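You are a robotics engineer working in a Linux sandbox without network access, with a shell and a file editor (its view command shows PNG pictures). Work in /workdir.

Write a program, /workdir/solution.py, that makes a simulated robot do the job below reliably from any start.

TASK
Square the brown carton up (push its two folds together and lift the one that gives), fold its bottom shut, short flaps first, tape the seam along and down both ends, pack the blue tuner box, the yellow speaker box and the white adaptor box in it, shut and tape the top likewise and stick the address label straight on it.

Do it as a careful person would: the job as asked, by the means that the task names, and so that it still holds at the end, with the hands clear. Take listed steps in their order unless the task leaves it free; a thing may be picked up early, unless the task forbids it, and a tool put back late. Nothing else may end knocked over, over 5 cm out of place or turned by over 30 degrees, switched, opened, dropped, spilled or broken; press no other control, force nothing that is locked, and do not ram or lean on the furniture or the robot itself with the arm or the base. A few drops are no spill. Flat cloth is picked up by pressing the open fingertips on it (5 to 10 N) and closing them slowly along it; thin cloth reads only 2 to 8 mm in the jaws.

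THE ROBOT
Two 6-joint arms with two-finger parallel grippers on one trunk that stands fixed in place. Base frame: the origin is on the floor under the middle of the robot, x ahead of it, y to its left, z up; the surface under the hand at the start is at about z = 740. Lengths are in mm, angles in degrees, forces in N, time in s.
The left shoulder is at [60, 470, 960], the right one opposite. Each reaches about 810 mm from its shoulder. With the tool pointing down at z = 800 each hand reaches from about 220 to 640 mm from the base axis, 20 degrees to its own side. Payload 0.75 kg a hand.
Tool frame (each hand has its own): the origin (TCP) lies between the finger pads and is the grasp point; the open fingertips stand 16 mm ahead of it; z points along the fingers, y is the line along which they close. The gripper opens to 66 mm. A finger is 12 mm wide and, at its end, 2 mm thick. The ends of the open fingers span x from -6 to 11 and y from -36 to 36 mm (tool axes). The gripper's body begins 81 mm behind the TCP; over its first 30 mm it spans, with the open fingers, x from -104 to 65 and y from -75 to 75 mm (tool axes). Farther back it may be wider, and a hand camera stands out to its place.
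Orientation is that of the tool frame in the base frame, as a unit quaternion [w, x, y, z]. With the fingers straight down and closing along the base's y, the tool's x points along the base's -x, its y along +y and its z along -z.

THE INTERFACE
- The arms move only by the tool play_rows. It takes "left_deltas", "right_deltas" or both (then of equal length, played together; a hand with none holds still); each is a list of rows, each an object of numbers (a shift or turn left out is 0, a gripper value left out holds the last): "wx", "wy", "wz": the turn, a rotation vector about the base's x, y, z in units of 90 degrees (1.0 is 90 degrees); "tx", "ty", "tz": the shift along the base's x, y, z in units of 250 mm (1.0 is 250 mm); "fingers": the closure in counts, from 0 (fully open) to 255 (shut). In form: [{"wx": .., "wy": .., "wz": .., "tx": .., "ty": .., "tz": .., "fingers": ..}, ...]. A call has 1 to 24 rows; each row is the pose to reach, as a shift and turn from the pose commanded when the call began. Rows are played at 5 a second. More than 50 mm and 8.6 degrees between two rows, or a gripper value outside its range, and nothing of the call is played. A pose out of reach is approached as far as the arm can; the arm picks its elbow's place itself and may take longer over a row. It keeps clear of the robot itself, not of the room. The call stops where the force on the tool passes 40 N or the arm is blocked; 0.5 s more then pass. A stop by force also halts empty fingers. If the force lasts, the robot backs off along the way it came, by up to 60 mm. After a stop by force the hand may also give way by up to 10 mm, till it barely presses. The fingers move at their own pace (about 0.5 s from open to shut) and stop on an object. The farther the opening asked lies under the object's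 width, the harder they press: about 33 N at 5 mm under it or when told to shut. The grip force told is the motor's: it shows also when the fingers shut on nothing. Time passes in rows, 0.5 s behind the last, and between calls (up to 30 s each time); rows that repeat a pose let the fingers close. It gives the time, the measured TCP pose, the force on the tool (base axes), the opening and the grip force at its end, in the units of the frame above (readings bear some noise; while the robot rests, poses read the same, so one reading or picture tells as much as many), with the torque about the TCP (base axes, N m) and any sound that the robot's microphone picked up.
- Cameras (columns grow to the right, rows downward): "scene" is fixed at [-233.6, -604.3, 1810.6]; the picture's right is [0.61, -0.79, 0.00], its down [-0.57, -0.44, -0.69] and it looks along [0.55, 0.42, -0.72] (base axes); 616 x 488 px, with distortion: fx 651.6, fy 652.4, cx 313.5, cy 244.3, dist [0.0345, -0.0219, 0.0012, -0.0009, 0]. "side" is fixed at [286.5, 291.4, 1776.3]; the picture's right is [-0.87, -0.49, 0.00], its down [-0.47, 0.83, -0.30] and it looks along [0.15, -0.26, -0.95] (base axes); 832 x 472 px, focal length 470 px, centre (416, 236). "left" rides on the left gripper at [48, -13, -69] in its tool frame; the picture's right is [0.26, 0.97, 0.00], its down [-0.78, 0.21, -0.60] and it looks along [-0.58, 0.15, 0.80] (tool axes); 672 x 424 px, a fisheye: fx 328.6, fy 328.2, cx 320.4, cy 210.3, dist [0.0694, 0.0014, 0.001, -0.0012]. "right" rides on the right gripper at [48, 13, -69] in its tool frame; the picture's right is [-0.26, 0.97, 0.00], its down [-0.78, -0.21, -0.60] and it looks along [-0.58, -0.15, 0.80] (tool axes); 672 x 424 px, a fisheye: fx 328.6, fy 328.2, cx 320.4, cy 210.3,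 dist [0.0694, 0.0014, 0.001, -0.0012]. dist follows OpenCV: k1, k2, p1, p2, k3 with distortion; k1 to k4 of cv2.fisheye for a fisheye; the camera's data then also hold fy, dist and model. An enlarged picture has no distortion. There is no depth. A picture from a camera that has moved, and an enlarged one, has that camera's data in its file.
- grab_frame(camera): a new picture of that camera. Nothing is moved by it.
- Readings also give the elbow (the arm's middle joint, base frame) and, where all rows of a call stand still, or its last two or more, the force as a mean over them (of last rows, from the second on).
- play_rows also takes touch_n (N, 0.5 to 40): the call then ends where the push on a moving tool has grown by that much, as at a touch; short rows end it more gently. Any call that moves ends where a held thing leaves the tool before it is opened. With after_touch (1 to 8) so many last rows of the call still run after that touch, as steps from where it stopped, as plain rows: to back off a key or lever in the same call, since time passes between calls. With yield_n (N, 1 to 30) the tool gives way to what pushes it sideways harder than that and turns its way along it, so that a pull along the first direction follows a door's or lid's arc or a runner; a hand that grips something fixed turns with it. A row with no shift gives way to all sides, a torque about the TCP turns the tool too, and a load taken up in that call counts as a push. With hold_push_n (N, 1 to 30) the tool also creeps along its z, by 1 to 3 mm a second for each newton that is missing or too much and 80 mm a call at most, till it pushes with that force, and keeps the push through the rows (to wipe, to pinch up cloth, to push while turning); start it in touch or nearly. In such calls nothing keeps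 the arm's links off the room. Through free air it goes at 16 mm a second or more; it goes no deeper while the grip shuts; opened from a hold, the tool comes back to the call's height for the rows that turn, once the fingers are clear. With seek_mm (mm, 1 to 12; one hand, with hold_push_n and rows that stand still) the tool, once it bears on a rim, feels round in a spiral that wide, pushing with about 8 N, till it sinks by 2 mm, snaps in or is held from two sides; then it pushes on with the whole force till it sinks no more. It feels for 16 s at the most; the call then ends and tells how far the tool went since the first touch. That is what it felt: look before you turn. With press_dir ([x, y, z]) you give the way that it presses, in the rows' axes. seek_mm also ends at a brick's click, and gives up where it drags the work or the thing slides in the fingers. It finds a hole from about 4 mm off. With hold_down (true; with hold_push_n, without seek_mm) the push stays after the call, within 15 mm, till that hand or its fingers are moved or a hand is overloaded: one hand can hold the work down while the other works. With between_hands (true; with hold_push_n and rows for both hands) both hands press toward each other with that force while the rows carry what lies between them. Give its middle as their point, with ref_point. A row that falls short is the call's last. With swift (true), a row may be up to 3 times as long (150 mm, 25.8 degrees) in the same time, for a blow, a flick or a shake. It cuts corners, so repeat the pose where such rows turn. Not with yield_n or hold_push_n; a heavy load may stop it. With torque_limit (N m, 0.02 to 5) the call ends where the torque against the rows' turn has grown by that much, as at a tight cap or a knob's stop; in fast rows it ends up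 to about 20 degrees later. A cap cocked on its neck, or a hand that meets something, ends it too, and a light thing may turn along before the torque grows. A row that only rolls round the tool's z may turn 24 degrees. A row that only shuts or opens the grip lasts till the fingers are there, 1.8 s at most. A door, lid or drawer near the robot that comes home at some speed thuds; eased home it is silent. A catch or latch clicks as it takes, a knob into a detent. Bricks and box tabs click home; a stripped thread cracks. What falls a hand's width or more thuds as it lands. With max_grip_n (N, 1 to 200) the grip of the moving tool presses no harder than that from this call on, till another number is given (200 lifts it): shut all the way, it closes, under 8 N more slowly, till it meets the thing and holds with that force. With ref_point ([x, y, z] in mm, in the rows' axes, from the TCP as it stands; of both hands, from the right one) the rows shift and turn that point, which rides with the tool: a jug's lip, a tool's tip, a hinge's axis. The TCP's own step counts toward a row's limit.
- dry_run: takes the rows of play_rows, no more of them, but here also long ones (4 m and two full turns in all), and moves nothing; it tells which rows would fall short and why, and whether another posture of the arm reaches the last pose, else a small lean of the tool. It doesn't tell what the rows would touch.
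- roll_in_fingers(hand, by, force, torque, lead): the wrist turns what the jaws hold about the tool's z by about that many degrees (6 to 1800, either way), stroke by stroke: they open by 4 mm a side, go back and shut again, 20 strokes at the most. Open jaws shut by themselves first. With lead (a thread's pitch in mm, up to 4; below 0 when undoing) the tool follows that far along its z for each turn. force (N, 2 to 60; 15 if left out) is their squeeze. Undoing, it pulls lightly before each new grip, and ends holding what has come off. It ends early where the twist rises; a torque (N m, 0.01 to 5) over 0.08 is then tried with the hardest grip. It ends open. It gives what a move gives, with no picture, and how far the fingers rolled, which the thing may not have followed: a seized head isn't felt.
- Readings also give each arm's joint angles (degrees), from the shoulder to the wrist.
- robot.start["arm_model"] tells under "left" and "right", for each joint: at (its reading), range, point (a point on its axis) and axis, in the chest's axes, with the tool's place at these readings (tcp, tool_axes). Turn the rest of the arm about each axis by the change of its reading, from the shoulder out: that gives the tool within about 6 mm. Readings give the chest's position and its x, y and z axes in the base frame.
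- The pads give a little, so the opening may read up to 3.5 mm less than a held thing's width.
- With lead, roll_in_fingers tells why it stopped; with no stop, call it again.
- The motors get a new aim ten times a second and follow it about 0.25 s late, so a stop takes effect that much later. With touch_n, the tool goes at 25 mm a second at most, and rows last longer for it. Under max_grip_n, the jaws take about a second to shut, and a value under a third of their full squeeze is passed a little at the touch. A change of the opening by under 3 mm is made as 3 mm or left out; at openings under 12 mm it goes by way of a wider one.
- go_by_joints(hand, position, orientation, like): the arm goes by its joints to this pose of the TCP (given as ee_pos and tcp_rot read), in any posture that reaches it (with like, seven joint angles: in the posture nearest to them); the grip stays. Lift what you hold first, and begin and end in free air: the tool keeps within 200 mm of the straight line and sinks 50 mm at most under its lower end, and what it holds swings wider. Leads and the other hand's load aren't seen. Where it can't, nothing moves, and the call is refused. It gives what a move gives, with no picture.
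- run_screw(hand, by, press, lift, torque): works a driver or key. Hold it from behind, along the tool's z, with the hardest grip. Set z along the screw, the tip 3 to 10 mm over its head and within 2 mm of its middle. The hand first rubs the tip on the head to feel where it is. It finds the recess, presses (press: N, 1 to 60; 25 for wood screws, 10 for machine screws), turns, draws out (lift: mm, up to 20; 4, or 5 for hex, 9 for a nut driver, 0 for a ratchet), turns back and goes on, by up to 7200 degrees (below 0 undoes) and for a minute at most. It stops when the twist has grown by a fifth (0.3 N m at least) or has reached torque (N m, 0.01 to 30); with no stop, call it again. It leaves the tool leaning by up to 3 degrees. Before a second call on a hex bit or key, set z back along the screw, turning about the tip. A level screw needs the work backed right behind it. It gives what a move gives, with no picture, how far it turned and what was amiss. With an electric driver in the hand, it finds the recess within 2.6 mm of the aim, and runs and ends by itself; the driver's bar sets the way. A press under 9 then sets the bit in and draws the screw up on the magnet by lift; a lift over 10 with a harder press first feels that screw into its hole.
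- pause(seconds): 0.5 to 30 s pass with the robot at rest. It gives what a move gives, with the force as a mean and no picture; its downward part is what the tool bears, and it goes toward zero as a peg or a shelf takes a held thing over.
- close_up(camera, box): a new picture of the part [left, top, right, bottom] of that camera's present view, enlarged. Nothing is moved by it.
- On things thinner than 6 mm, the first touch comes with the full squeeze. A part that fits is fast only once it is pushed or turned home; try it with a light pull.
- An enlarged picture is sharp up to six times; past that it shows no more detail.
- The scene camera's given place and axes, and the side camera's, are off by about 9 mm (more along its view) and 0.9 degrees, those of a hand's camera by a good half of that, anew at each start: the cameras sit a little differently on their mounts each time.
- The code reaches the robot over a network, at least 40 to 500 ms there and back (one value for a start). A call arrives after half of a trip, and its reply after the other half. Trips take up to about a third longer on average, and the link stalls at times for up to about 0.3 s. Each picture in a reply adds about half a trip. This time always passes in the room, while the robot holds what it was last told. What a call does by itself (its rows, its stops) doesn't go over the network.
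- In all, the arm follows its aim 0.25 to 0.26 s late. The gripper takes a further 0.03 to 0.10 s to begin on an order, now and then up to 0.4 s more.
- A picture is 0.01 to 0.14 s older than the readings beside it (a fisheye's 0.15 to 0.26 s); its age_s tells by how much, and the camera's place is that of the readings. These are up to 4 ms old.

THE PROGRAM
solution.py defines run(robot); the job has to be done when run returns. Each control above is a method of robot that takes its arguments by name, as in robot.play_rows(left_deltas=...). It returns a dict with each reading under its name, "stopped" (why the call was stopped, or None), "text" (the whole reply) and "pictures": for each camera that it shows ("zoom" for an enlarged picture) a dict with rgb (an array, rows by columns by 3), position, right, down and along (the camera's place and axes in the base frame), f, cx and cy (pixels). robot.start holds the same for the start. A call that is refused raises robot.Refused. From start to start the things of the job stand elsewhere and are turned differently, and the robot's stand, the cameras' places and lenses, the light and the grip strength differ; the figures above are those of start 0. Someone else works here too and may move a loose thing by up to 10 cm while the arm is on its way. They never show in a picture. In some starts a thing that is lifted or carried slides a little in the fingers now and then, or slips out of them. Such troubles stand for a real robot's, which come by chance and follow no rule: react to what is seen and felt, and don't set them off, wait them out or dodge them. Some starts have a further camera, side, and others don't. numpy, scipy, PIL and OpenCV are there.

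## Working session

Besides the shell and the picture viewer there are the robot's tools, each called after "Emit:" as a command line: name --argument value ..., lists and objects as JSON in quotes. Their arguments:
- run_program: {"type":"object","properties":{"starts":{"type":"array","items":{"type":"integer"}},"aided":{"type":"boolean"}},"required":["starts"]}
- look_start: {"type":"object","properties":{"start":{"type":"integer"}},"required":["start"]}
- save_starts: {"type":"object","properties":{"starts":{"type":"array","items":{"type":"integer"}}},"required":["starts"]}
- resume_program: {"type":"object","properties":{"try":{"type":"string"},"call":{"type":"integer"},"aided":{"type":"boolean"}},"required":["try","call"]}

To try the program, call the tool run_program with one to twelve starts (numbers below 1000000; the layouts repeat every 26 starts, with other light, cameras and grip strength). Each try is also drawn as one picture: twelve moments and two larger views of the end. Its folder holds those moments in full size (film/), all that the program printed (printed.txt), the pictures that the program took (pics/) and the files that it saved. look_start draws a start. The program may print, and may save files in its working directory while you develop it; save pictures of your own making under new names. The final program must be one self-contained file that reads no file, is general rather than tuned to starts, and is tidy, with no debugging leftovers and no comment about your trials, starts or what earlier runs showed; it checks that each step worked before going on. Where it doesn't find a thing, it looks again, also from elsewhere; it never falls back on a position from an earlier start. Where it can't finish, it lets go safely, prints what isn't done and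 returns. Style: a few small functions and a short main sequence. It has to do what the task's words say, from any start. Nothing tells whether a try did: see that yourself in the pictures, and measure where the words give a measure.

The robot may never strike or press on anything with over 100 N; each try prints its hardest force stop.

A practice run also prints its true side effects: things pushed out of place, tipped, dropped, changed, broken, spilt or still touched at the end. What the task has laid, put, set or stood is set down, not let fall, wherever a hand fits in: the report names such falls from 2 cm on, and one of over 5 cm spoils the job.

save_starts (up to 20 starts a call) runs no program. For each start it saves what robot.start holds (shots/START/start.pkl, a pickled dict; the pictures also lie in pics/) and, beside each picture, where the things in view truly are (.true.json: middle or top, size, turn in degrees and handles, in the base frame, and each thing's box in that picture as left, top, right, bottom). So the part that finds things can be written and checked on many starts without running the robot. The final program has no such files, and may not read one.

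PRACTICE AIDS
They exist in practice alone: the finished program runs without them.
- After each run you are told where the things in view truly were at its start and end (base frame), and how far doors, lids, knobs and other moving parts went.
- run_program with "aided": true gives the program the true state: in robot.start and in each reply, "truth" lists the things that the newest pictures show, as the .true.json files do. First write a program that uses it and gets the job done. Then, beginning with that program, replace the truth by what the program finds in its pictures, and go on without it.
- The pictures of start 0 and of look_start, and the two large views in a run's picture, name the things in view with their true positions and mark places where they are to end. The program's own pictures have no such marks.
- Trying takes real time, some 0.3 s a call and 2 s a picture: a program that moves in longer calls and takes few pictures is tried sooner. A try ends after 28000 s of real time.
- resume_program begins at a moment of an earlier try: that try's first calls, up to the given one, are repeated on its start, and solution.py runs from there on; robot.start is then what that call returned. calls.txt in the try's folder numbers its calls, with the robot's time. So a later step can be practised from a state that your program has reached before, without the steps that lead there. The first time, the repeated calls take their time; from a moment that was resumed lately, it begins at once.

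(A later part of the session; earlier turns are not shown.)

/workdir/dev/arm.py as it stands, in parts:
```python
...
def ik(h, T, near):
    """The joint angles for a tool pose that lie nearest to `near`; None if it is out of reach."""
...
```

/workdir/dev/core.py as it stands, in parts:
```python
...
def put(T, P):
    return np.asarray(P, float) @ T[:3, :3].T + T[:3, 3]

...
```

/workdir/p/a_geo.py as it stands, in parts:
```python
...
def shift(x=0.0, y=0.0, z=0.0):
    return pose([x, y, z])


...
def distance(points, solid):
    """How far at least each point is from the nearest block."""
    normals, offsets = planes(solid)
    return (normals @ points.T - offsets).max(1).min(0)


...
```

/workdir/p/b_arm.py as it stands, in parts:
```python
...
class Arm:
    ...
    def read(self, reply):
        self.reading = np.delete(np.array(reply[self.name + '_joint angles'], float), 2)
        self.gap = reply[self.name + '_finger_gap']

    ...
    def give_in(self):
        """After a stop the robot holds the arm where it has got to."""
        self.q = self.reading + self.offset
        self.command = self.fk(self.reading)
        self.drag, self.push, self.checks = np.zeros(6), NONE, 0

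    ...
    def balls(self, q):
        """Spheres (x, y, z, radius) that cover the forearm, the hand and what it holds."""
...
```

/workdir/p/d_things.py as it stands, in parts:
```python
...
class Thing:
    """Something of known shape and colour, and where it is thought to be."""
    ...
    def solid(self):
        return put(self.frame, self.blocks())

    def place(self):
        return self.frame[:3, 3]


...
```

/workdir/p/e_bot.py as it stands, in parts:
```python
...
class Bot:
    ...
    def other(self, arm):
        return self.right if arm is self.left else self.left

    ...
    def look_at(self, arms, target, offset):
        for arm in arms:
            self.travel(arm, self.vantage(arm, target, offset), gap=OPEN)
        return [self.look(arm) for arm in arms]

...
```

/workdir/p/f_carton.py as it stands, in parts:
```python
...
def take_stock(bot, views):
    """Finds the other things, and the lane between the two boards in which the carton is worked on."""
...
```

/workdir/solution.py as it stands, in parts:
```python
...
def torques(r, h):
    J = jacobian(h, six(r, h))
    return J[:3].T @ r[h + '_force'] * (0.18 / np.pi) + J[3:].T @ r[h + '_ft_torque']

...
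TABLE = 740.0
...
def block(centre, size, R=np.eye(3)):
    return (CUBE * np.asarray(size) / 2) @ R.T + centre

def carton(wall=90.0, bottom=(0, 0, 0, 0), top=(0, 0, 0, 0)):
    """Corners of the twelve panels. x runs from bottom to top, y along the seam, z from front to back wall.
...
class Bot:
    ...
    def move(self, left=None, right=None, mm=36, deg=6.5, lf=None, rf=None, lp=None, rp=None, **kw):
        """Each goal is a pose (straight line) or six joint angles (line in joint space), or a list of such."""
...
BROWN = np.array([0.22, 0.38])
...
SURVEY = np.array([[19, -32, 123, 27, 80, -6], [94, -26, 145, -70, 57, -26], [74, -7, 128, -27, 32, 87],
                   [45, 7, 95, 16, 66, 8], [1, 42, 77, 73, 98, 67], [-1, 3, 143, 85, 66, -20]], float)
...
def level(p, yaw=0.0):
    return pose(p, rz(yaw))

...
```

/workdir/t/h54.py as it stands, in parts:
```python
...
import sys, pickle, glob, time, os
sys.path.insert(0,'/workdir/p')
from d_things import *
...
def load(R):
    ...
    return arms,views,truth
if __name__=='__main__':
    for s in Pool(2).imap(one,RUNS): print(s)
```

```bash
cd /workdir; ls runs | tail -20; ls shots | head -40; python3 -c "
import pickle
L=pickle.load(open('dev/layouts.pkl','rb'))
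print(type(L), len(L))
k=list(L)[0] if isinstance(L,dict) else 0
print(L[k])
"; cat dev/mont.py
```

```text
046_start7
047_start7
048_start7
049_start7
050_start7
051_start7
052_start7
053_start7
054_start0
054_start10
054_start13
054_start14
054_start17
054_start18
054_start19
054_start2
054_start21
054_start4
054_start5
054_start9
0
1
10
11
12
13
14
15
16
17
18
19
2
20
21
22
23
24
25
3
4
5
6
7
8
9
<class 'dict'> 26
{'brown carton': {'name': 'brown carton', 'centre': [432.0, -24.0, 742.0], 'size': [240.0, 101.0, 4.0], 'yaw': -88.0, 'tilt': 0, 'foot_top_z': [740.0, 744.0]}, 'blue tuner box': {'name': 'blue tuner box', 'centre': [438.0, 407.0, 768.0], 'size': [120.0, 50.0, 40.0], 'yaw': 5.0, 'tilt': 0, 'foot_top_z': [748.0, 788.0], 'box': [284, 373, 351, 424]}, 'brown carton inside': {'name': 'brown carton inside', 'top': [387.0, -26.0, 829.0], 'size': [228.0, 158.0], 'yaw': -88.0}, 'yellow speaker box': {'name': 'yellow speaker box', 'centre': [440.0, 312.0, 766.0], 'size': [110.0, 42.0, 36.0], 'yaw': 1.0, 'tilt': 0, 'foot_top_z': [748.0, 784.0], 'box': [313, 333, 371, 378]}, 'white adaptor box': {'name': 'white adaptor box', 'centre': [442.0, 212.0, 772.0], 'size': [140.0, 54.0, 48.0], 'yaw': -2.0, 'tilt': 0, 'foot_top_z': [748.0, 796.0], 'box': [331, 283, 398, 342]}, 'address label': {'name': 'address label', 'centre': [522.0, -402.0, 823.0], 'size': [76.0, 114.0, 0.0], 'yaw': -89.0, 'tilt': 0, 'foot_top_z': [822.0, 824.0], 'box': [442, 46, 499, 90]}, 'order board': {'name': 'order board', 'centre': [440.0, 302.0, 744.0], 'size': [220.0, 340.0, 8.0], 'yaw': 1.0, 'tilt': 0, 'foot_top_z': [740.0, 748.0], 'box': [258, 269, 409, 455]}, 'brown carton front bottom flap': {'name': 'brown carton front bottom flap', 'centre': [338.0, -27.0, 742.0], 'handles': [[302.0, 10.0, 742.0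]], 'moves': 'turns', 'axis': [-0.03, 1.0, 0.0], 'pivot': [381.0, -26.0, 742.0], 'now': -0.0, 'shut_open': [90.0, 0.0], 'box': [425, 217, 489, 299]}, 'brown carton back bottom flap': {'name': 'brown carton back bottom flap', 'centre': [343.0, -197.0, 752.0], 'handles': [[310.0, -237.0, 751.0]], 'moves': 'turns', 'axis': [0.03, -1.0, 0.0], 'pivot': [387.0, -196.0, 752.0], 'now': 0.1, 'shut_open': [90.0, 0.0], 'box': [456, 145, 530, 233]}, 'brown carton left bottom flap': {'name': 'brown carton left bottom flap', 'centre': [341.0, 8.0, 749.0], 'handles': [[307.0, -21.0, 749.0]], 'moves': 'turns', 'axis': [0.03, -1.0, 0.03], 'pivot': [384.0, 9.0, 749.0], 'now': 0.1, 'shut_open': [90.0, 0.0], 'box': [424, 218, 486, 298]}, 'brown carton back wall': {'name': 'brown carton back wall', 'centre': [437.0, -194.0, 752.0], 'moves': 'turns', 'axis': [-1.0, -0.03, 0.0], 'pivot': [441.0, -314.0, 750.0], 'now': 178.0, 'shut_open': [90.0, 0.0], 'box': [415, 119, 487, 218]}, 'brown carton left wall': {'name': 'brown carton left wall', 'centre': [431.0, 11.0, 749.0], 'moves': 'turns', 'axis': [-1.0, -0.03, 0.0], 'pivot': [433.0, -74.0, 750.0], 'now': 2.0, 'shut_open': [90.0, 0.0], 'box': [388, 199, 453, 257]}, 'brown carton right bottom flap': {'name': 'brown carton right bottom flap', 'centre': [348.0, -232.0, 745.0], 'handles': [[313.0, -206.0, 744.0]], 'moves': 'turns', 'axis': [-0.03, 1.0, -0.03], 'pivot': [392.0, -231.0, 745.0], 'now': -0.1, 'shut_open': [90.0, 0.0]}, 'brown carton right wall': {'name': 'brown carton right wall', 'centre': [438.0, -230.0, 745.0], 'moves': 'turns', 'axis': [-1.0, -0.03, 0.0], 'pivot': [436.0, -144.0, 744.0], 'now': 2.0, 'shut_open': [90.0, 0.0]}, 'brown carton left top flap': {'name': 'brown carton left top flap', 'centre': [521.0, 14.0, 749.0], 'handles':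 [[555.0, 15.0, 749.0]], 'moves': 'turns', 'axis': [-0.03, 1.0, -0.03], 'pivot': [477.0, 12.0, 749.0], 'now': 0.1, 'shut_open': [90.0, 0.0], 'box': [354, 184, 416, 259]}, 'brown carton front top flap': {'name': 'brown carton front top flap', 'centre': [526.0, -21.0, 742.0], 'handles': [[560.0, -20.0, 742.0]], 'moves': 'turns', 'axis': [0.03, -1.0, 0.0], 'pivot': [482.0, -23.0, 742.0], 'now': -0.0, 'shut_open': [90.0, 0.0], 'box': [353, 182, 415, 257]}, 'packing board': {'name': 'packing board', 'centre': [453.0, -459.0, 744.0], 'size': [260.0, 340.0, 8.0], 'yaw': -89.0, 'tilt': 0, 'foot_top_z': [740.0, 748.0]}, 'red tape gun': {'name': 'red tape gun', 'centre': [443.0, -531.0, 777.0], 'size': [307.0, 125.0, 58.0], 'yaw': 1.0, 'tilt': 0, 'foot_top_z': [748.0, 806.0], 'handles': [[349.0, -550.0, 777.0]]}, 'label feeder': {'name': 'label feeder', 'centre': [548.0, -402.0, 785.0], 'size': [120.0, 118.0, 75.0], 'yaw': -89.0, 'tilt': 0, 'foot_top_z': [748.0, 823.0]}, 'brown carton back top flap': {'name': 'brown carton back top flap', 'centre': [531.0, -191.0, 752.0], 'handles': [[566.0, -190.0, 751.0]], 'moves': 'turns', 'axis': [-0.03, 1.0, 0.0], 'pivot': [488.0, -193.0, 752.0], 'now': 0.1, 'shut_open': [90.0, 0.0]}, 'brown carton right top flap': {'name': 'brown carton right top flap', 'centre': [528.0, -226.0, 745.0], 'handles': [[563.0, -225.0, 745.0]], 'moves': 'turns', 'axis': [0.03, -1.0, 0.03], 'pivot': [485.0, -228.0, 745.0], 'now': -0.1, 'shut_open': [90.0, 0.0]}}
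#!/usr/bin/env python3
"""mont.py RUN pattern... [-c cols] [-s scale] -> /tmp/m.png"""
import sys, glob, os
from PIL import Image, ImageDraw
a=sys.argv[1:]; cols=3; sc=1.0; out='/tmp/m.png'
if '-c' in a: i=a.index('-c'); cols=int(a[i+1]); del a[i:i+2]
if '-s' in a: i=a.index('-s'); sc=float(a[i+1]); del a[i:i+2]
if '-o' in a: i=a.index('-o'); out=a[i+1]; del a[i:i+2]
run=a[0]
if run=='last': d=sorted(glob.glob('/workdir/runs/*'),key=lambda p:(int(os.path.basename(p).split('_')[0]),os.path.getmtime(p)))[-1]
else: d=sorted(glob.glob(f'/workdir/runs/{run}*'))[-1]
fs=[]
for p in a[1:]:
    fs+=sorted(f for f in (glob.glob(f'{d}/pics/{p}*') or glob.glob(f'{d}/{p}*')) if f.endswith(('.png','.jpg')) and (not os.path.basename(f).startswith('000') or p.startswith('000')))
ims=[Image.open(f).convert('RGB') for f in fs]
ims=[i.resize((int(i.size[0]*sc),int(i.size[1]*sc)),Image.LANCZOS) for i in ims]
W=max(i.size[0] for i in ims);H=max(i.size[1] for i in ims); cols=min(cols,len(ims))
o=Image.new('RGB',(W*cols,H*((len(ims)+cols-1)//cols)))
for k,(i,f) in enumerate(zip(ims,fs)):
    ImageDraw.Draw(i).text((3,3),os.path.basename(f)[:-4],fill=(0,255,0)); o.paste(i,((k%cols)*W,(k//cols)*H))
o.save(out); print(d,len(fs),o.size)
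```

```bash
cd /workdir; cat > t/build.py <<'EOF'
#!/usr/bin/env python3
"""build.py [dev] [NAME=VALUE ...] -> /workdir/solution.py (with dev: plus t/hook.py and these settings)"""
import sys, glob, re
text=''
for f in sorted(glob.glob('/workdir/p/[a-z]_*.py')):
    text+=re.sub(r'^from [a-z]_\w+ import \*\n','',open(f).read(),flags=re.M)
args=sys.argv[1:]
if args and args[0]=='dev':
    text+='\n\n'+open('/workdir/t/hook.py').read()+'\n'+'\n'.join(args[1:])+'\n'
open('/workdir/solution.py','w').write(text)
print(len(text.splitlines()),'lines')
EOF
chmod +x t/build.py
cat > t/fake.py <<'EOF'
"""Offline reach and clearance check on the 26 layouts: rows are followed exactly, finds give what is expected. fake.py [-v] [layouts]"""
import sys, pickle, os, traceback, time, glob, importlib
os.environ['OMP_NUM_THREADS']='1'
sys.path.insert(0,'/workdir/p')
names=[os.path.basename(f)[:-3] for f in sorted(glob.glob('/workdir/p/[a-z]_*.py'))]
MODS=[importlib.import_module(n) for n in names]
globals().update({k:v for k,v in vars(MODS[-1]).items() if not k.startswith('__')})
from multiprocessing import Pool
np.set_printoptions(precision=0,suppress=True,linewidth=200)
def patch(name,f):
    for m in MODS:
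        if hasattr(m,name): setattr(m,name,f)
    globals()[name]=f
LAY=pickle.load(open('/workdir/dev/layouts.pkl','rb')); START=pickle.load(open('/workdir/shots/7/start.pkl','rb'))
VERBOSE='-v' in sys.argv
class Fake:
    class Refused(Exception): pass
    start=START
patch('check',lambda *a:None)
def where():
    return '/'.join(f.name for f in traceback.extract_stack() if '/p/' in f.filename and f.name not in ('move','call','run','<genexpr>','<listcomp>','attempt'))
def fake_call(bot,control,arms,**kw):
    bot.calls+=1; bot.time+=0.9+0.2*len(kw.get(arms[0].name+'_deltas',[0]*8))
    for a in arms:
        a.reading=a.q-a.offset
        rows=kw.get(a.name+'_deltas',[{}])
        if 'fingers' in rows[-1]: a.gap=OPEN*(1-rows[-1]['fingers']/255)
        if a.holds: a.gap=30
    for a in arms:
        path=np.array(a.__dict__.pop('lastpath',[a.q])); balls=np.array([a.balls(q) for q in path]); P=balls[...,:3].reshape(-1,3); R=balls[...,3].ravel()
        out={}
        for n,t in bot.things.items():
            if t is not a.holds and n!='carton': out[n]=(distance(P,t.solid())-R).min()
        big=np.tile(np.arange(balls.shape[1])>=6,len(path))
        if 'carton' in bot.things: out['carton']=(distance(P[big],bot.carton.solid())-R[big]).min()
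        out['table']=(P[big,2]-R[big]).min()-740; out['body']=(distance(P,ROOM[1:])-R).min()
        o=bot.other(a).balls(bot.other(a).q); out['arm']=(norm(balls[-1,:,None,:3]-o[:,:3],axis=2)-o[:,3]-balls[-1,:,3:]).min()
        out['card']=(distance(P,np.array([block([720,0,850],[120,1200,220])]))-R).min()
        mom=max(abs(sum(a.torques(q)[:2])[1]) for q in path); q5=np.abs(path[:,4]).min()
        w=where(); bot.notes.append((w,a.name,out,mom,q5))
        if VERBOSE: print('#%d t%.0f %s n%d %s q %s mom %.1f q5 %.0f'%(bot.calls,bot.time,w,len(path),a.name[0],a.q,mom,q5),{k:round(v) for k,v in out.items() if v<10})
Bot.call=fake_call
rows0=Arm.rows
def rows(a,path,pushes,gap):
    a.lastpath=path; return rows0(a,path,pushes,gap)
Arm.rows=rows
Arm.check_command=lambda a:None
def look(bot,arm): bot.time+=0.5; return None
Bot.look=look
def true_frame(bot,thing):
    L=bot.layout; lab=L['address label']; F=level(*lab['centre'],lab['yaw']+90)
    if thing.name=='label': return F
    if thing.name=='tape gun':
        g=L.get('red tape gun'); return level(*g['centre'],g['yaw']) if g else F@shift(-81,-127,-46)
    if thing.name=='order board':
        g=L.get('order board')
        if g: return level(*g['centre'][:2],748,g['yaw'])
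        g=L['yellow speaker box']; return level(*g['centre'][:2],748,g['yaw'])
    g=L[thing.name]; return level(*g['centre'],g['yaw'])
def find(bot,thing,arms,views=None,offsets=VANTAGES,**k):
    if not views: bot.look_at(arms,thing.place(),offsets[0])
    if thing.name!='carton' and thing.name not in bot.things: thing.frame=true_frame(bot,thing)
    bot.things[thing.name]=thing
    return [None]
Bot.find=find
def survey0(bot):
    c=bot.layout.get('brown carton',{'centre':[450,0,742],'yaw':-90})
    bot.carton=Thing('carton',[BROWN],carton_shape,level(*c['centre'][:2],TABLE+7,c['yaw']+90)@shift(0,-85,0)@LYING,[2,0,0,0,0,0])
    for q in SURVEY: bot.move(*(arm.to(q) for arm in bot.arms), free=True)
    bot.things['carton']=bot.carton; take_stock(bot,[None])
pf=press_folds
def press0(bot,F,force):
    at=Arm.at
    return pf(bot,F,force) or True
def one(k):
    bot=Bot(Fake()); bot.layout=LAY[k]; bot.calls=0; bot.time=0; bot.notes=[]; msg=''; t0=time.time()
    for a in bot.arms: a.offset=np.random.RandomState(k+a.side+1).randn(6)*[.7,.7,.7,1.5,1.5,1.5]; a.give_in()
    for step in STEPS:
        try: (survey0 if step is survey else step)(bot)
        except Trouble as e:
            msg+=' FAIL %s: %s;'%('/'.join('%s:%d'%(f.name,f.lineno) for f in traceback.extract_tb(e.__traceback__) if '/p/' in f.filename),e)
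            if VERBOSE: print(msg)
            break
    return k,'%2d lane %s w%.0f calls %d t %.0f cpu %.0f'%(k,bot.lane[1,3].round(),bot.lane_width,bot.calls,bot.time,time.time()-t0)+msg,bot.notes
if __name__=='__main__':
    ks=[int(a) for a in sys.argv[1:] if a.isdigit()] or range(26); worst={}
    for k,s,notes in (map if VERBOSE else Pool(2).imap)(one,ks):
        print(s)
        for w,h,out,mom,q5 in notes:
            for n,v in list(out.items())+[('moment',(11.3-mom)*10),('q5',q5-10)]:
                if v<0: worst.setdefault((w,h,n),{}); worst[w,h,n][k]=min(worst[w,h,n].get(k,0),v)
    if '-q' not in sys.argv:
        for key,d in worst.items(): k=min(d,key=d.get); print('%-60s %s %-20s worst %.0f (%d) in %d'%(key[0][-60:],key[1][0],key[2],d[k],k,len(d)))
EOF
python3 t/fake.py -v 7 2>&1 | tail -60
```

```text
#24 t78 pop/press_folds/squeeze n6 r q [31. 28. 99.  9. 48. 27.] mom 7.8 q5 45 {}
#25 t80 pop/press_folds/squeeze n7 l q [29. 39. 97. 31. 39. 93.] mom 8.3 q5 39 {'order board': 5}
#25 t80 pop/press_folds/squeeze n7 r q [ 29.  25. 101.  14.  49.  22.] mom 7.7 q5 49 {}
#26 t83 pop/press_folds/squeeze n9 l q [29. 39. 97. 31. 39. 93.] mom 8.3 q5 39 {'order board': 5}
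#26 t83 pop/press_folds/squeeze n9 r q [ 31.  34. 100.   9.  43.  26.] mom 7.9 q5 43 {'label': 2}
#27 t85 pop/press_folds n9 l q [27. 33. 98. 28. 43. 96.] mom 8.3 q5 39 {'order board': 5}
#27 t85 pop/press_folds n9 r q [ 29.  28. 101.   9.  47.  26.] mom 7.8 q5 42 {'label': 2}
#28 t89 pop/see_carton/look_at/travel n13 l q [34. 11. 85. 20. 65. 40.] mom 8.1 q5 45 {}
#29 t92 pop/see_carton/look_at/travel n13 l q [ 42.  14.  72.  11.  87. -15.] mom 7.2 q5 67 {}
#30 t95 pop/see_carton/look_at/travel n10 r q [ 29.   6.  84.  21.  85. -10.] mom 7.6 q5 52 {}
#31 t100 pop/press_folds/travel n13 l q [34. 24. 86. 20. 63. 45.] mom 8.0 q5 63 {}
#32 t103 pop/press_folds/travel n13 l q [27. 33. 98. 28. 43. 96.] mom 8.1 q5 43 {}
#33 t106 pop/press_folds/travel n10 r q [ 29.  28. 101.   9.  47.  26.] mom 7.6 q5 47 {}
#34 t108 pop/press_folds n7 l q [27. 38. 98. 31. 39. 92.] mom 8.2 q5 39 {'order board': 5}
#34 t108 pop/press_folds n7 r q [ 29.  33. 102.  10.  42.  24.] mom 7.8 q5 42 {'label': 2}
#35 t110 pop/press_folds n6 l q [29. 39. 97. 31. 39. 93.] mom 8.3 q5 39 {'order board': 5}
#35 t110 pop/press_folds n6 r q [ 31.  34. 100.  10.  42.  26.] mom 7.9 q5 42 {'label': 2}
#36 t112 pop/press_folds/squeeze n3 l q [29. 39. 97. 31. 39. 93.] mom 8.3 q5 39 {'order board': 5}
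#36 t112 pop/press_folds/squeeze n3 r q [ 31.  34. 100.  10.  42.  26.] mom 7.9 q5 42 {'label': 2}
#37 t114 pop/press_folds/squeeze n5 l q [29. 39. 97. 31. 39. 93.] mom 8.3 q5 39 {'order board': 5}
#37 t114 pop/press_folds/squeeze n5 r q [ 31.  32. 100.   9.  45.  26.] mom 7.9 q5 43 {'label': 2}
#38 t116 pop/press_folds/squeeze n8 l q [29. 39. 97. 31. 39. 93.] mom 8.3 q5 39 {'order board': 5}
#38 t116 pop/press_folds/squeeze n8 r q [ 31.  31. 100.   9.  45.  26.] mom 7.8 q5 45 {}
#39 t118 pop/press_folds/squeeze n6 l q [29. 39. 97. 31. 39. 93.] mom 8.3 q5 39 {'order board': 5}
#39 t118 pop/press_folds/squeeze n6 r q [31. 28. 99.  9. 48. 27.] mom 7.8 q5 45 {}
#40 t121 pop/press_folds/squeeze n7 l q [29. 39. 97. 31. 39. 93.] mom 8.3 q5 39 {'order board': 5}
#40 t121 pop/press_folds/squeeze n7 r q [ 29.  25. 101.  14.  49.  22.] mom 7.7 q5 49 {}
#41 t124 pop/press_folds/squeeze n9 l q [29. 39. 97. 31. 39. 93.] mom 8.3 q5 39 {'order board': 5}
#41 t124 pop/press_folds/squeeze n9 r q [ 31.  34. 100.   9.  43.  26.] mom 7.9 q5 43 {'label': 2}
#42 t126 pop/press_folds n9 l q [27. 33. 98. 28. 43. 96.] mom 8.3 q5 39 {'order board': 5}
#42 t126 pop/press_folds n9 r q [ 29.  28. 101.   9.  47.  26.] mom 7.8 q5 42 {'label': 2}
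#43 t130 pop/see_carton/look_at/travel n13 l q [34. 11. 85. 20. 65. 40.] mom 8.1 q5 45 {}
#44 t133 pop/see_carton/look_at/travel n13 l q [ 42.  14.  72.  11.  87. -15.] mom 7.2 q5 67 {}
#45 t136 pop/see_carton/look_at/travel n10 r q [ 29.   6.  84.  21.  85. -10.] mom 7.6 q5 52 {}
#46 t141 pop/press_folds/travel n13 l q [34. 24. 86. 20. 63. 45.] mom 8.0 q5 63 {}
#47 t144 pop/press_folds/travel n13 l q [27. 33. 98. 28. 43. 96.] mom 8.1 q5 43 {}
#48 t147 pop/press_folds/travel n10 r q [ 29.  28. 101.   9.  47.  26.] mom 7.6 q5 47 {}
#49 t149 pop/press_folds n7 l q [27. 38. 98. 31. 39. 92.] mom 8.2 q5 39 {'order board': 5}
#49 t149 pop/press_folds n7 r q [ 29.  33. 102.  10.  42.  24.] mom 7.8 q5 42 {'label': 2}
#50 t151 pop/press_folds n6 l q [29. 39. 97. 31. 39. 93.] mom 8.3 q5 39 {'order board': 5}
#50 t151 pop/press_folds n6 r q [ 31.  34. 100.  10.  42.  26.] mom 7.9 q5 42 {'label': 2}
#51 t153 pop/press_folds/squeeze n3 l q [29. 39. 97. 31. 39. 93.] mom 8.3 q5 39 {'order board': 5}
#51 t153 pop/press_folds/squeeze n3 r q [ 31.  34. 100.  10.  42.  26.] mom 7.9 q5 42 {'label': 2}
#52 t155 pop/press_folds/squeeze n5 l q [29. 39. 97. 31. 39. 93.] mom 8.3 q5 39 {'order board': 5}
#52 t155 pop/press_folds/squeeze n5 r q [ 31.  32. 100.   9.  45.  26.] mom 7.9 q5 43 {'label': 2}
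#53 t157 pop/press_folds/squeeze n8 l q [29. 39. 97. 31. 39. 93.] mom 8.3 q5 39 {'order board': 5}
#53 t157 pop/press_folds/squeeze n8 r q [ 31.  31. 100.   9.  45.  26.] mom 7.8 q5 45 {}
#54 t159 pop/press_folds/squeeze n6 l q [29. 39. 97. 31. 39. 93.] mom 8.3 q5 39 {'order board': 5}
#54 t159 pop/press_folds/squeeze n6 r q [31. 28. 99.  9. 48. 27.] mom 7.8 q5 45 {}
#55 t162 pop/press_folds/squeeze n7 l q [29. 39. 97. 31. 39. 93.] mom 8.3 q5 39 {'order board': 5}
#55 t162 pop/press_folds/squeeze n7 r q [ 29.  25. 101.  14.  49.  22.] mom 7.7 q5 49 {}
#56 t164 pop/press_folds/squeeze n9 l q [29. 39. 97. 31. 39. 93.] mom 8.3 q5 39 {'order board': 5}
#56 t164 pop/press_folds/squeeze n9 r q [ 31.  34. 100.   9.  43.  26.] mom 7.9 q5 43 {'label': 2}
#57 t167 pop/press_folds n9 l q [27. 33. 98. 28. 43. 96.] mom 8.3 q5 39 {'order board': 5}
#57 t167 pop/press_folds n9 r q [ 29.  28. 101.   9.  47.  26.] mom 7.8 q5 42 {'label': 2}
#58 t171 pop/see_carton/look_at/travel n13 l q [34. 11. 85. 20. 65. 40.] mom 8.1 q5 45 {}
#59 t174 pop/see_carton/look_at/travel n13 l q [ 42.  14.  72.  11.  87. -15.] mom 7.2 q5 67 {}
#60 t177 pop/see_carton/look_at/travel n10 r q [ 29.   6.  84.  21.  85. -10.] mom 7.6 q5 52 {}
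 FAIL pop:161: the folds do not give;
 7 lane -33.0 w482 calls 60 t 178 cpu 1 FAIL pop:161: the folds do not give;
```

```bash
cd /workdir; python3 - <<'EOF'
s=open('t/fake.py').read()
s=s.replace("""    at=Arm.at
    return pf(bot,F,force) or True
""","""    return pf(bot,F,force) or True
patch('press_folds',press0)
""")
open('t/fake.py','w').write(s)
EOF
python3 t/fake.py -q 2>&1 | tail -30
```

```text
 0 lane -98.0 w460 calls 64 t 215 cpu 1 FAIL fold_bottom_short_flaps:136/crease:125/travel:99: a pose is out of reach;
 1 lane 40.0 w460 calls 99 t 295 cpu 1 FAIL fold_bottom_long_flaps:164/fold_pair:114/reach_flap:106/travel:99: a pose is out of reach;
 2 lane 45.0 w443 calls 106 t 319 cpu 2 FAIL fold_bottom_long_flaps:164/fold_pair:114/reach_flap:106/travel:99: a pose is out of reach;
 3 lane -42.0 w455 calls 109 t 324 cpu 2 FAIL fold_bottom_long_flaps:164/fold_pair:114/reach_flap:106/travel:99: a pose is out of reach;
 4 lane -45.0 w490 calls 108 t 321 cpu 2 FAIL fold_bottom_long_flaps:164/fold_pair:114/reach_flap:106/travel:99: a pose is out of reach;
 5 lane -94.0 w483 calls 63 t 212 cpu 1 FAIL fold_bottom_short_flaps:136/crease:125/travel:99: a pose is out of reach;
 6 lane 45.0 w444 calls 107 t 318 cpu 2 FAIL fold_bottom_long_flaps:164/fold_pair:114/reach_flap:106/travel:99: a pose is out of reach;
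 7 lane -33.0 w482 calls 108 t 322 cpu 2 FAIL fold_bottom_long_flaps:164/fold_pair:114/reach_flap:106/travel:99: a pose is out of reach;
 8 lane 61.0 w454 calls 102 t 313 cpu 2 FAIL fold_bottom_long_flaps:164/fold_pair:114/reach_flap:106/travel:99: a pose is out of reach;
 9 lane 58.0 w431 calls 102 t 311 cpu 2 FAIL fold_bottom_long_flaps:164/fold_pair:114/reach_flap:106/travel:99: a pose is out of reach;
10 lane 117.0 w476 calls 63 t 213 cpu 1 FAIL fold_bottom_short_flaps:136/crease:125/travel:99: a pose is out of reach;
11 lane 51.0 w482 calls 107 t 319 cpu 2 FAIL fold_bottom_long_flaps:164/fold_pair:114/reach_flap:106/travel:99: a pose is out of reach;
12 lane 2.0 w457 calls 105 t 314 cpu 2 FAIL fold_bottom_long_flaps:164/fold_pair:114/reach_flap:106/travel:99: a pose is out of reach;
13 lane -25.0 w504 calls 109 t 322 cpu 2 FAIL fold_bottom_long_flaps:164/fold_pair:114/reach_flap:106/travel:99: a pose is out of reach;
14 lane 1.0 w482 calls 106 t 316 cpu 2 FAIL fold_bottom_long_flaps:164/fold_pair:114/reach_flap:106/travel:99: a pose is out of reach;
15 lane -108.0 w465 calls 64 t 212 cpu 1 FAIL fold_bottom_short_flaps:136/crease:125/travel:99: a pose is out of reach;
16 lane -83.0 w480 calls 95 t 301 cpu 2 FAIL fold_bottom_long_flaps:164/fold_pair:114/reach_flap:106/travel:99: a pose is out of reach;
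17 lane -118.0 w443 calls 63 t 212 cpu 1 FAIL fold_bottom_short_flaps:136/crease:125/travel:99: a pose is out of reach;
18 lane 47.0 w458 calls 107 t 322 cpu 2 FAIL fold_bottom_long_flaps:164/fold_pair:114/reach_flap:106/travel:99: a pose is out of reach;
19 lane 105.0 w474 calls 62 t 214 cpu 1 FAIL fold_bottom_short_flaps:136/crease:125/travel:99: a pose is out of reach;
20 lane 52.0 w484 calls 107 t 320 cpu 2 FAIL fold_bottom_long_flaps:164/fold_pair:114/reach_flap:106/travel:99: a pose is out of reach;
21 lane -52.0 w452 calls 109 t 322 cpu 2 FAIL fold_bottom_long_flaps:164/fold_pair:114/reach_flap:106/travel:99: a pose is out of reach;
22 lane -38.0 w456 calls 108 t 320 cpu 1 FAIL fold_bottom_long_flaps:164/fold_pair:114/reach_flap:106/travel:99: a pose is out of reach;
23 lane 4.0 w466 calls 106 t 317 cpu 1 FAIL fold_bottom_long_flaps:164/fold_pair:114/reach_flap:106/travel:99: a pose is out of reach;
24 lane -10.0 w460 calls 100 t 295 cpu 1 FAIL fold_bottom_long_flaps:164/fold_pair:114/reach_flap:106/travel:99: a pose is out of reach;
25 lane -10.0 w460 calls 100 t 295 cpu 1 FAIL fold_bottom_long_flaps:164/fold_pair:114/reach_flap:106/travel:99: a pose is out of reach;
```

```bash
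cd /workdir; wc -l dev/f1.py dev/f2.py dev/e16.py dev/e30.py dev/e26.py; cat dev/f2.py; cat dev/e30.py
```

```text
   29 dev/f1.py
   54 dev/f2.py
   37 dev/e16.py
   40 dev/e30.py
   74 dev/e26.py
  234 total
def take_gun(b, N):
    H = lambda z: pose(put(N, [-50, -17, z]), N[:3, :3] @ rz(-9) @ aim(-Z, -Y))
    goto(b, 'right', [H(200), H(0)], rf=60)
    b.move(right=H(80), free=1); b.move(right=H(-4), mm=20, free=1); b.move(right=H(-4), free=1)
    b.move(right=[H(-4)] * 4, rf=255); b.load['right'] = 0.37
    b.move(right=H(30), mm=8); b.move(right=H(100), mm=12); b.move(right=H(300), mm=16)
    A = lambda e: np.array([10, -30, 120, 0, -e, 0.])
    b.move(right=A(-75), deg=5, free=1)
    b.move(right=A(55), deg=4); b.move(right=A(20), deg=4)
    b.shot('scene', around(SCENE['scene'], put(b.at('right'), [40, 0, 0]), 200)); gunline(b)
    return gun_true(b) if FAKE_OK and 'red tape gun' in b.truth else gun_grip(-8)

def tape(b, W, K):
    go, side = W[:3, 1], W[:3, 2]; top = put(W, [-52.7, 0, 0])
    def G(y, z, be, tw=0):
        T = gun_at(K, top + go * y + Z * z, be, go); return pose(T[:3, 3], turn(side, tw) @ T[:3, :3])
    def look():
        c, s = watch(b, top, 230); roller(b, W, -52.7) if 0 else None
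        if 'red tape gun' in b.truth:
            p = put(np.linalg.inv(W), (b.at('right') @ gun_true(b))[:3, 3]); b.say('   ROLLER y %.0f up %.0f side %.0f droop %.1f twist %.1f' % (p[1], -p[0] - 52.7, p[2], *b.dt))
    goto(b, 'right', [G(-175, 80, 90), G(-155, -45, 94), G(0, 12, 90), G(134, 2, 40), G(132, -46, 40, -14)], deg=4); look()
    if FAKE_OK and 'red tape gun' in b.truth: K = gun_true(b)
    b.tip['right'] = K[:3, 3]
    b.move(right=[G(-165, -30, 94), G(-150, -45, 94)], mm=10, deg=4, free=1)
    b.move(right=[G(-138, -45, 94, 3)], rp=4 * go, mm=6); b.move(right=[G(-138, -45, 94, 15)], rp=5.5 * go, deg=4); look()
    b.move(right=G(-138, -2, 94, 20), rp=6 * go + 2 * Z, mm=6); look()
    b.move(right=G(-138, -2, 92, 2), rp=1.5 * go + 2 * Z, deg=4)
    b.move(right=[G(-135, 12, 90), G(-126, 22, 90)], rp=2 * go + 2 * Z, mm=4); look()
    b.move(right=[G(-119, 18, 90), G(-114, 12.5, 90)], rp=2 * go - 3 * Z, mm=4); b.move(right=[G(-95, 12.5, 90)], rp=2 * go - 9 * Z, mm=5)
    b.move(right=G(-10, 12.5, 90), mm=10); look()
    hold = lambda z, y=70: tool(top + go * y + Z * z, -Z * cosd(43) - go * sind(43), x=go)
    lean = unit(side + 0.45 * go)
    pin = lambda z: tool(top + side * 64 + go * 20 + Z * z, -Z * cosd(55) - lean * sind(55), x=lean)
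    b.move(left=[hold(15), hold(40, 110)], mm=12, lp=0 * Z); b.move(left=pin(40), lf=255, free=1); b.move(left=pin(0), mm=8, lp=-14 * Z)
    b.move(right=[G(90, 12.5, 90), G(115, 12.5, 86)], mm=8); look()
    b.move(right=[G(126, 14, 82), G(138, 10, 76)], rp=2 * go, mm=4)
    b.move(right=[G(138, 6, 55), G(134, 2, 40)], rp=0 * Z, mm=6, deg=4)
    b.move(right=[G(132, 4, 38, -11)], rp=-5.5 * go, deg=2); look(); b.move(right=G(132, -32, 38, -17), rp=-6 * go, mm=6); look()
    b.move(right=[G(132, -34, 48, -14), G(134, -36, 58, -12)], mm=6, deg=2); look()
    b.move(right=G(138, -38, 52), rp=0 * Z, deg=3)
    b.move(right=G(160, -38, 50), mm=8); b.move(left=pin(30), mm=10, lp=0 * Z); b.move(left=PARK, lf=0, free=1)
    T = b.want('right'); w = put(T, [0, 0, -199.8]); U = lambda a: pose(w, turn(np.cross(side, Z), a)) @ pose(-w) @ T
    b.move(right=up(T, 85), mm=12); w = w + 85 * Z; T = up(T, 85)
    b.move(right=[U(30)], deg=4); b.tip['right'] = 17 * Z
    A = lambda e: np.array([10, -30, 120, 0, -e, 0.])
    b.move(right=A(20), mm=25); b.move(right=A(-75), deg=5)

def lay_gun(b, N):
    R = N[:3, :3]; tip = put(N, [153, -17, -29])
    H = lambda a, z=0: pose(tip + R @ ry(a) @ [-203, 0, 25] + Z * z, R @ rz(-6) @ aim(-Z, -Y))
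    goto(b, 'right', [H(48, 120), H(48), H(0)], mm=25)
    b.move(right=H(48, 30), mm=15, free=1)
    b.move(right=[H(48), H(40), H(30), H(20), H(10), H(0)], mm=8)
    b.move(right=[H(0)] * 3, rf=60); b.load['right'] = 0; b.move(right=H(0, 200), mm=20)
def run(robot):
    b = Bot(robot); W = restore(b, '/workdir/runs/044_start7/packed.pkl')['W']; cams(); G = upright([395, -20], 57)
    def both(ls, rs, **k): return dict(left=[poke(W, 1, *p, **k) for p in ls], right=[poke(W, 3, *p, **k) for p in rs])
    a = [(0, 130, 35)]; b.move(**{h: posture(h, v, b.q[h]) for h, v in both(a, a, off=30).items()}, lf=255, rf=255, free=1)
    a = [(0, 65, 35)]; b.move(**both(a, a, off=25), free=1)
    a = [(0, 65, 35), (20, 65, 35), (45, 65, 35), (70, 62, 30), (98, 60, 25)]
    b.move(**both(a, a + [(125, 60, 18), (145, 62, 10)]), mm=10); work(b, W)
    a = [(100, 60, 25), (70, 62, 30), (45, 65, 35), (25, 120, 35)]; b.move(**both(a[1:], a), mm=12); W = work(b, W)
    def nip(i, d): return tool(put(W @ panel(i), [-d, 0, 0]) + 6 * W[:3, 2], -Z * cosd(12) + W[:3, 2] * sind(12), x=-W[:3, 2])
    b.move(left=up(b.want('left'), 30), right=up(b.want('right'), 30), rf=0, free=1)
    b.move(left=PARK, right=nip(3, -100), free=1)
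    b.move(right=nip(3, -40), free=1); b.move(right=nip(3, 30), mm=10)
    for f in (150, 216): b.move(right=[nip(3, 30)] * 2, rf=f)
    b.move(right=[nip(3, 30)] * 3, rf=0); b.move(right=nip(3, -100), mm=15); W = work(b, W)
    grip = lambda C: tool(put(C @ panel(0), [86.5 - 28, 0, 0]), -Z * cosd(25) + C[:3, 1] * sind(25), x=C[:3, 1])
    b.move(right=up(b.want('right'), 30), rf=100, free=1)
    goto(b, 'right', [up(grip(W), 60), grip(W), grip(G)])
    b.move(right=grip(W), mm=15); b.move(right=[grip(W)] * 3, rf=255)
    b.move(right=[up(grip(W), 4)] + [up(grip(blend(W, G, t)), 4) for t in (.33, .66, 1)], mm=12, deg=4); b.move(right=grip(G), mm=5)
    b.move(right=[grip(G)] * 3, rf=100); b.move(right=up(grip(G), 70), mm=15)
    W = work(b, G); keep(b, 'turned', W=W)
    go, side = W[:3, 1], W[:3, 2]; top = put(W, [-52.7, 0, 0])
    press = lambda a, r: tool(put(W @ panel(1, 90, -1, a), [r, 0, -2]) + 30 * side, -Z * cosd(10) - side * sind(10), x=-side)
    front = lambda a, r, off=2: pose(-40 * go) @ poke(W, 0, a, r, 40, off, yaw=40)
    rear = lambda a, r, off=2: pose(30 * go) @ poke(W, 2, a, r, 40, off, yaw=50)
    b.move(left=posture('left', [up(press(30, 65), 70), press(30, 65), press(98, 58)], b.q['left']), right=posture('right', [front(0, 130, 30), front(0, 70), front(90, 60)], b.q['right']), lf=255, rf=255, free=1)
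    b.move(left=press(30, 65), right=front(0, 70, 25), mm=20, free=1)
    b.move(left=[press(55, 62), press(80, 60), press(99, 58)], mm=8); b.move(left=[press(99, 58)] * 3, lp=-10 * Z); work(b, W)
    b.move(right=[front(0, 70), front(20, 70), front(45, 68)], mm=8); work(b, W)
    b.move(right=[front(70, 64), front(90, 60)], mm=8); b.move(right=[front(90, 60)] * 3, rp=-10 * Z); work(b, W)
    b.move(left=[press(88, 58), up(press(88, 58), 90)], lp=0 * Z, mm=15)
    goto(b, 'left', [rear(0, 130, 30), rear(0, 70), rear(90, 60)]); b.move(left=rear(0, 70, 25), free=1)
    b.move(left=[rear(0, 70), rear(20, 70), rear(45, 68), rear(70, 64), rear(90, 60), rear(100, 60)], mm=8); work(b, W)
    b.move(left=[rear(70, 62), rear(45, 65), rear(25, 120)], mm=12); W2 = work(b, W)
    hold = lambda z, y=70: tool(top + go * y + Z * z, -Z * cosd(43) - go * sind(43), x=go)
    goto(b, 'left', [hold(100), hold(0)], lf=0)
    b.move(left=hold(0), mm=8); b.move(left=[hold(0)] * 3, lp=-12 * Z); work(b, W)
    b.move(right=[front(70, 62), front(45, 110)], rp=0 * Z, mm=12); b.move(right=PARK, rf=60, free=1); W = work(b, W)
    b.shot('side', around(SCENE['side'], put(fk('right', PARK), [0, 0, 300]), 250)); b.say(b.truth.get('red tape gun'))
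    keep(b, 'held', W=W)
```

```bash
cd /workdir; cat dev/e16.py; cat dev/f1.py
```

```text
def run(robot):
    b = Bot(robot); restore(b, '/workdir/runs/025_start7/short.pkl'); cams()
    C, s = true_carton(b); G = stood([410, 0], 48)
    def nip(i, d): return tool(put(C @ panel(i), [-d, 0, 0]) + 6 * C[:3, 2], -Z * cosd(12) + C[:3, 2] * sind(12), x=-C[:3, 2])
    b.move(left=up(b.want('left'), 30), right=up(b.want('right'), 30), lf=0, rf=0, free=1)
    b.move(left=nip(1, -100), right=nip(3, -100), free=1)
    b.move(left=nip(1, -40), right=nip(3, -40), free=1)
    b.move(left=nip(1, 30), right=nip(3, 30), mm=10); watch(b)
    for f in (150, 200, 216):
        b.move(left=[nip(1, 30)] * 2, right=[nip(3, 30)] * 2, lf=f, rf=f); watch(b)
    b.move(left=[nip(1, 30)] * 3, right=[nip(3, 30)] * 3, lf=0, rf=0)
    b.move(left=nip(1, -100), right=nip(3, -100), mm=15); C, s = watch(b)
    keep(b, 'nipped')
    grip = lambda C: tool(put(C @ panel(0), [86.5 - 25, 0, 0]), -Z * cosd(25) + C[:3, 1] * sind(25), x=C[:3, 1])
    b.move(left=pose([380, 300, 1080], b.want('left')[:3, :3]), right=up(b.want('right'), 40), rf=100, free=1)
    goto(b, 'right', [up(grip(C), 60), grip(C), grip(G)])
    b.move(right=grip(C), mm=15); b.move(right=[grip(C)] * 3, rf=255)
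    b.move(right=[up(grip(C), 12)] + [up(grip(blend(C, G, t)), 12) for t in (.33, .66, 1)], mm=12, deg=4); b.move(right=grip(G), mm=5)
    b.move(right=[grip(G)] * 3, rf=100); b.move(right=up(grip(G), 70), mm=15)
    C, s = watch(b); C = C if gap(C, G)[0] < 25 and gap(C, G)[1] < 15 else G
    def both(*ps, **k): return dict(left=[poke(C, 2, *p, yaw=50, **k) for p in ps], right=[poke(C, 0, *p, yaw=40, **k) for p in ps])
    for h in SIDE: goto(b, h, both((0, 130, 40), (0, 65, 40), (90, 60, 40), off=30)[h], lf=255, rf=255)
    b.move(**both((0, 65, 40), off=25), free=1)
    b.move(**both((0, 65, 40), (20, 65, 40)), mm=8); watch(b)
    b.move(**both((45, 65, 40)), mm=8); watch(b)
    b.move(**both((70, 62, 40), (90, 60, 40)), mm=8); watch(b)
    b.move(**both((100, 60, 40)), mm=8); watch(b)
    b.move(**both((70, 62, 40), (45, 65, 40), (25, 120, 40)), mm=10); C2, s = watch(b); C = C2 if gap(C2, C)[0] < 25 and gap(C2, C)[1] < 15 else C
    keep(b, 'long', C=C)
    N = level([421, -473, 777], -5); R = N[:3, :3]
    H = lambda z: pose(put(N, [-50, -17, z]), R @ rz(-9) @ aim(-Z, -Y))
    go = C[:3, 1]
    hold = lambda z: tool(put(C, [-52.7 - z, 85, 0]), -Z * cosd(43) - go * sind(43), x=go)
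    b.move(left=up(b.want('left'), 30), right=pose([380, -330, 1050], b.want('right')[:3, :3]), lf=0, rf=60, free=1)
    goto(b, 'left', [hold(100), hold(0)])
    b.move(left=hold(0), mm=8); watch(b)
    keep(b, 'held', C=C)
def quarter(b, C, xp, zc, lean, s, to):
    go = C[:3, 1]; P0 = put(C, [xp, 0, zc]); body = put(C, carton(90, [90] * 4)).reshape(-1, 3) - P0
    def held(a, lift, t):
        R = turn(go, -a); z = TABLE - (body @ R.T)[:, 2].min() + lift
        return pose([*(P0[:2] + t * (np.array(to) - P0[:2])), z], R) @ pose(-P0)
    L = lambda M, d=0: M @ C @ tool([xp, 124 + d + 6 * abs(sind(lean)), zc], [sind(lean), -cosd(lean), 0], y=[0, 0, s])
    R = lambda M, d=0: tool(put(M @ C, [xp, -124 - d - 1, zc]), go * cosd(12) - Z * sind(12), x=-Z)
    Ms = [held(0, 14, 0)] + [held(0, 14, 1)] + [held(a, 14, 1) for a in (22, 45, 60, 75, 90)]; I, E = np.eye(4), held(90, 1, 1)
    b.move(left=posture('left', [up(L(I, 20), 70), L(I, 20)] + [L(M) for M in Ms], b.q['left']), right=posture('right', [up(R(I, 20), 70), R(I, 20)] + [R(M) for M in Ms], b.q['right']), lf=0, rf=255, free=1)
    b.move(left=L(I, 16), right=R(I, 16), mm=15, free=1)
    b.move(left=L(I), right=R(I), mm=4, lp=-14 * go, rp=14 * go)
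    b.move(left=[L(M) for M in Ms[:4]], right=[R(M) for M in Ms[:4]], mm=6, deg=4); watch(b)
    b.move(left=[L(M) for M in Ms[4:]], right=[R(M) for M in Ms[4:]], mm=6, deg=4); watch(b)
    b.move(left=L(E), right=R(E), mm=4)
    b.move(left=L(E, 15), right=R(E, 15), mm=5, lp=0 * Y, rp=0 * Y)
    b.move(left=up(L(E, 18), 70), right=up(R(E, 18), 70), mm=20, free=1)
    c, _ = watch(b)
    return c if FAKE_OK and c is not None else held(90, 0, 1) @ C

def upright(p, yaw): return pose([p[0], p[1], TABLE + 52.7], rz(yaw) @ np.column_stack([-Z, Y, X]))
OVER = pose([0, 0, 0], ry(180))
def boxes(b, W):
    for n in ('blue tuner box', 'yellow speaker box', 'white adaptor box'):
        t = b.truth.get(n)
        if t and t['centre'][1] < 230: p = put(np.linalg.inv(W), t['centre']); b.say('   BOX', n[:5], 'up %.0f y %.0f z %.0f' % (44.7 - p[0], p[1], p[2]), 'yaw', t['yaw'], 'tilt', t['tilt'])
def work(b, W, cam='scene'):
    c, s = watch(b, W[:3, 3] + 50 * Z, 230, cam); W = c @ OVER if FAKE_OK and c is not None else W
    boxes(b, W); return W
```

```bash
cd /workdir; python3 - <<'EOF'
s=open('t/fake.py').read()
s=s.replace("def one(k):","""posture0=Arm.posture
def posture(a,poses,bend=1):
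    q=posture0(a,poses,bend)
    if q is None: a.failed=poses,bend
    return q
Arm.posture=posture
def why(bot):
    out=''
    for a in bot.arms:
        if not hasattr(a,'failed'): continue
        poses,bend=a.failed; q=np.array([0,0,90,0,90*bend,0.]); out+='\\n   '+a.name[0]
        for T in poses:
            n=a.ik(T,q); out+=' far%.0f'%norm(put(T,-HAND*Z)-a.shoulder) if n is None else ' '+str(n.round().astype(int)).replace('  ',' ').replace('  ',' ')
            q=q if n is None else n
    return out
def one(k):""")
s=s.replace("""        try: (survey0""","""        [a.__dict__.pop('failed',0) for a in bot.arms]
        try: (survey0""")
s=s.replace("""            if VERBOSE: print(msg)
""","""            if '-w' in sys.argv: msg+=why(bot)
""")
s=s.replace("""    q=posture0(a,poses,bend)
    if q is None:""","""    q=posture0(a,poses,bend)
    if q is None and 'vantage' not in where():""")
open('t/fake.py','w').write(s)
EOF
python3 t/fake.py -q -w 0 7 10 16 2>&1 | tail -30
```

```text
 0 lane -98.0 w460 calls 64 t 215 cpu 1 FAIL fold_bottom_short_flaps:136/crease:125/travel:99: a pose is out of reach;
   l far609 [ 56 41 56 -10 76 57]
 7 lane -33.0 w482 calls 108 t 322 cpu 2 FAIL fold_bottom_long_flaps:164/fold_pair:114/reach_flap:106/travel:99: a pose is out of reach;
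   l far726 far687 far646 far622
10 lane 117.0 w476 calls 63 t 213 cpu 1 FAIL fold_bottom_short_flaps:136/crease:125/travel:99: a pose is out of reach;
   r far623 [ 57 46 48 -10 80 58]
16 lane -83.0 w480 calls 95 t 301 cpu 1 FAIL fold_bottom_long_flaps:164/fold_pair:114/reach_flap:106/travel:99: a pose is out of reach;
   l far754 far716 far678 far655
```

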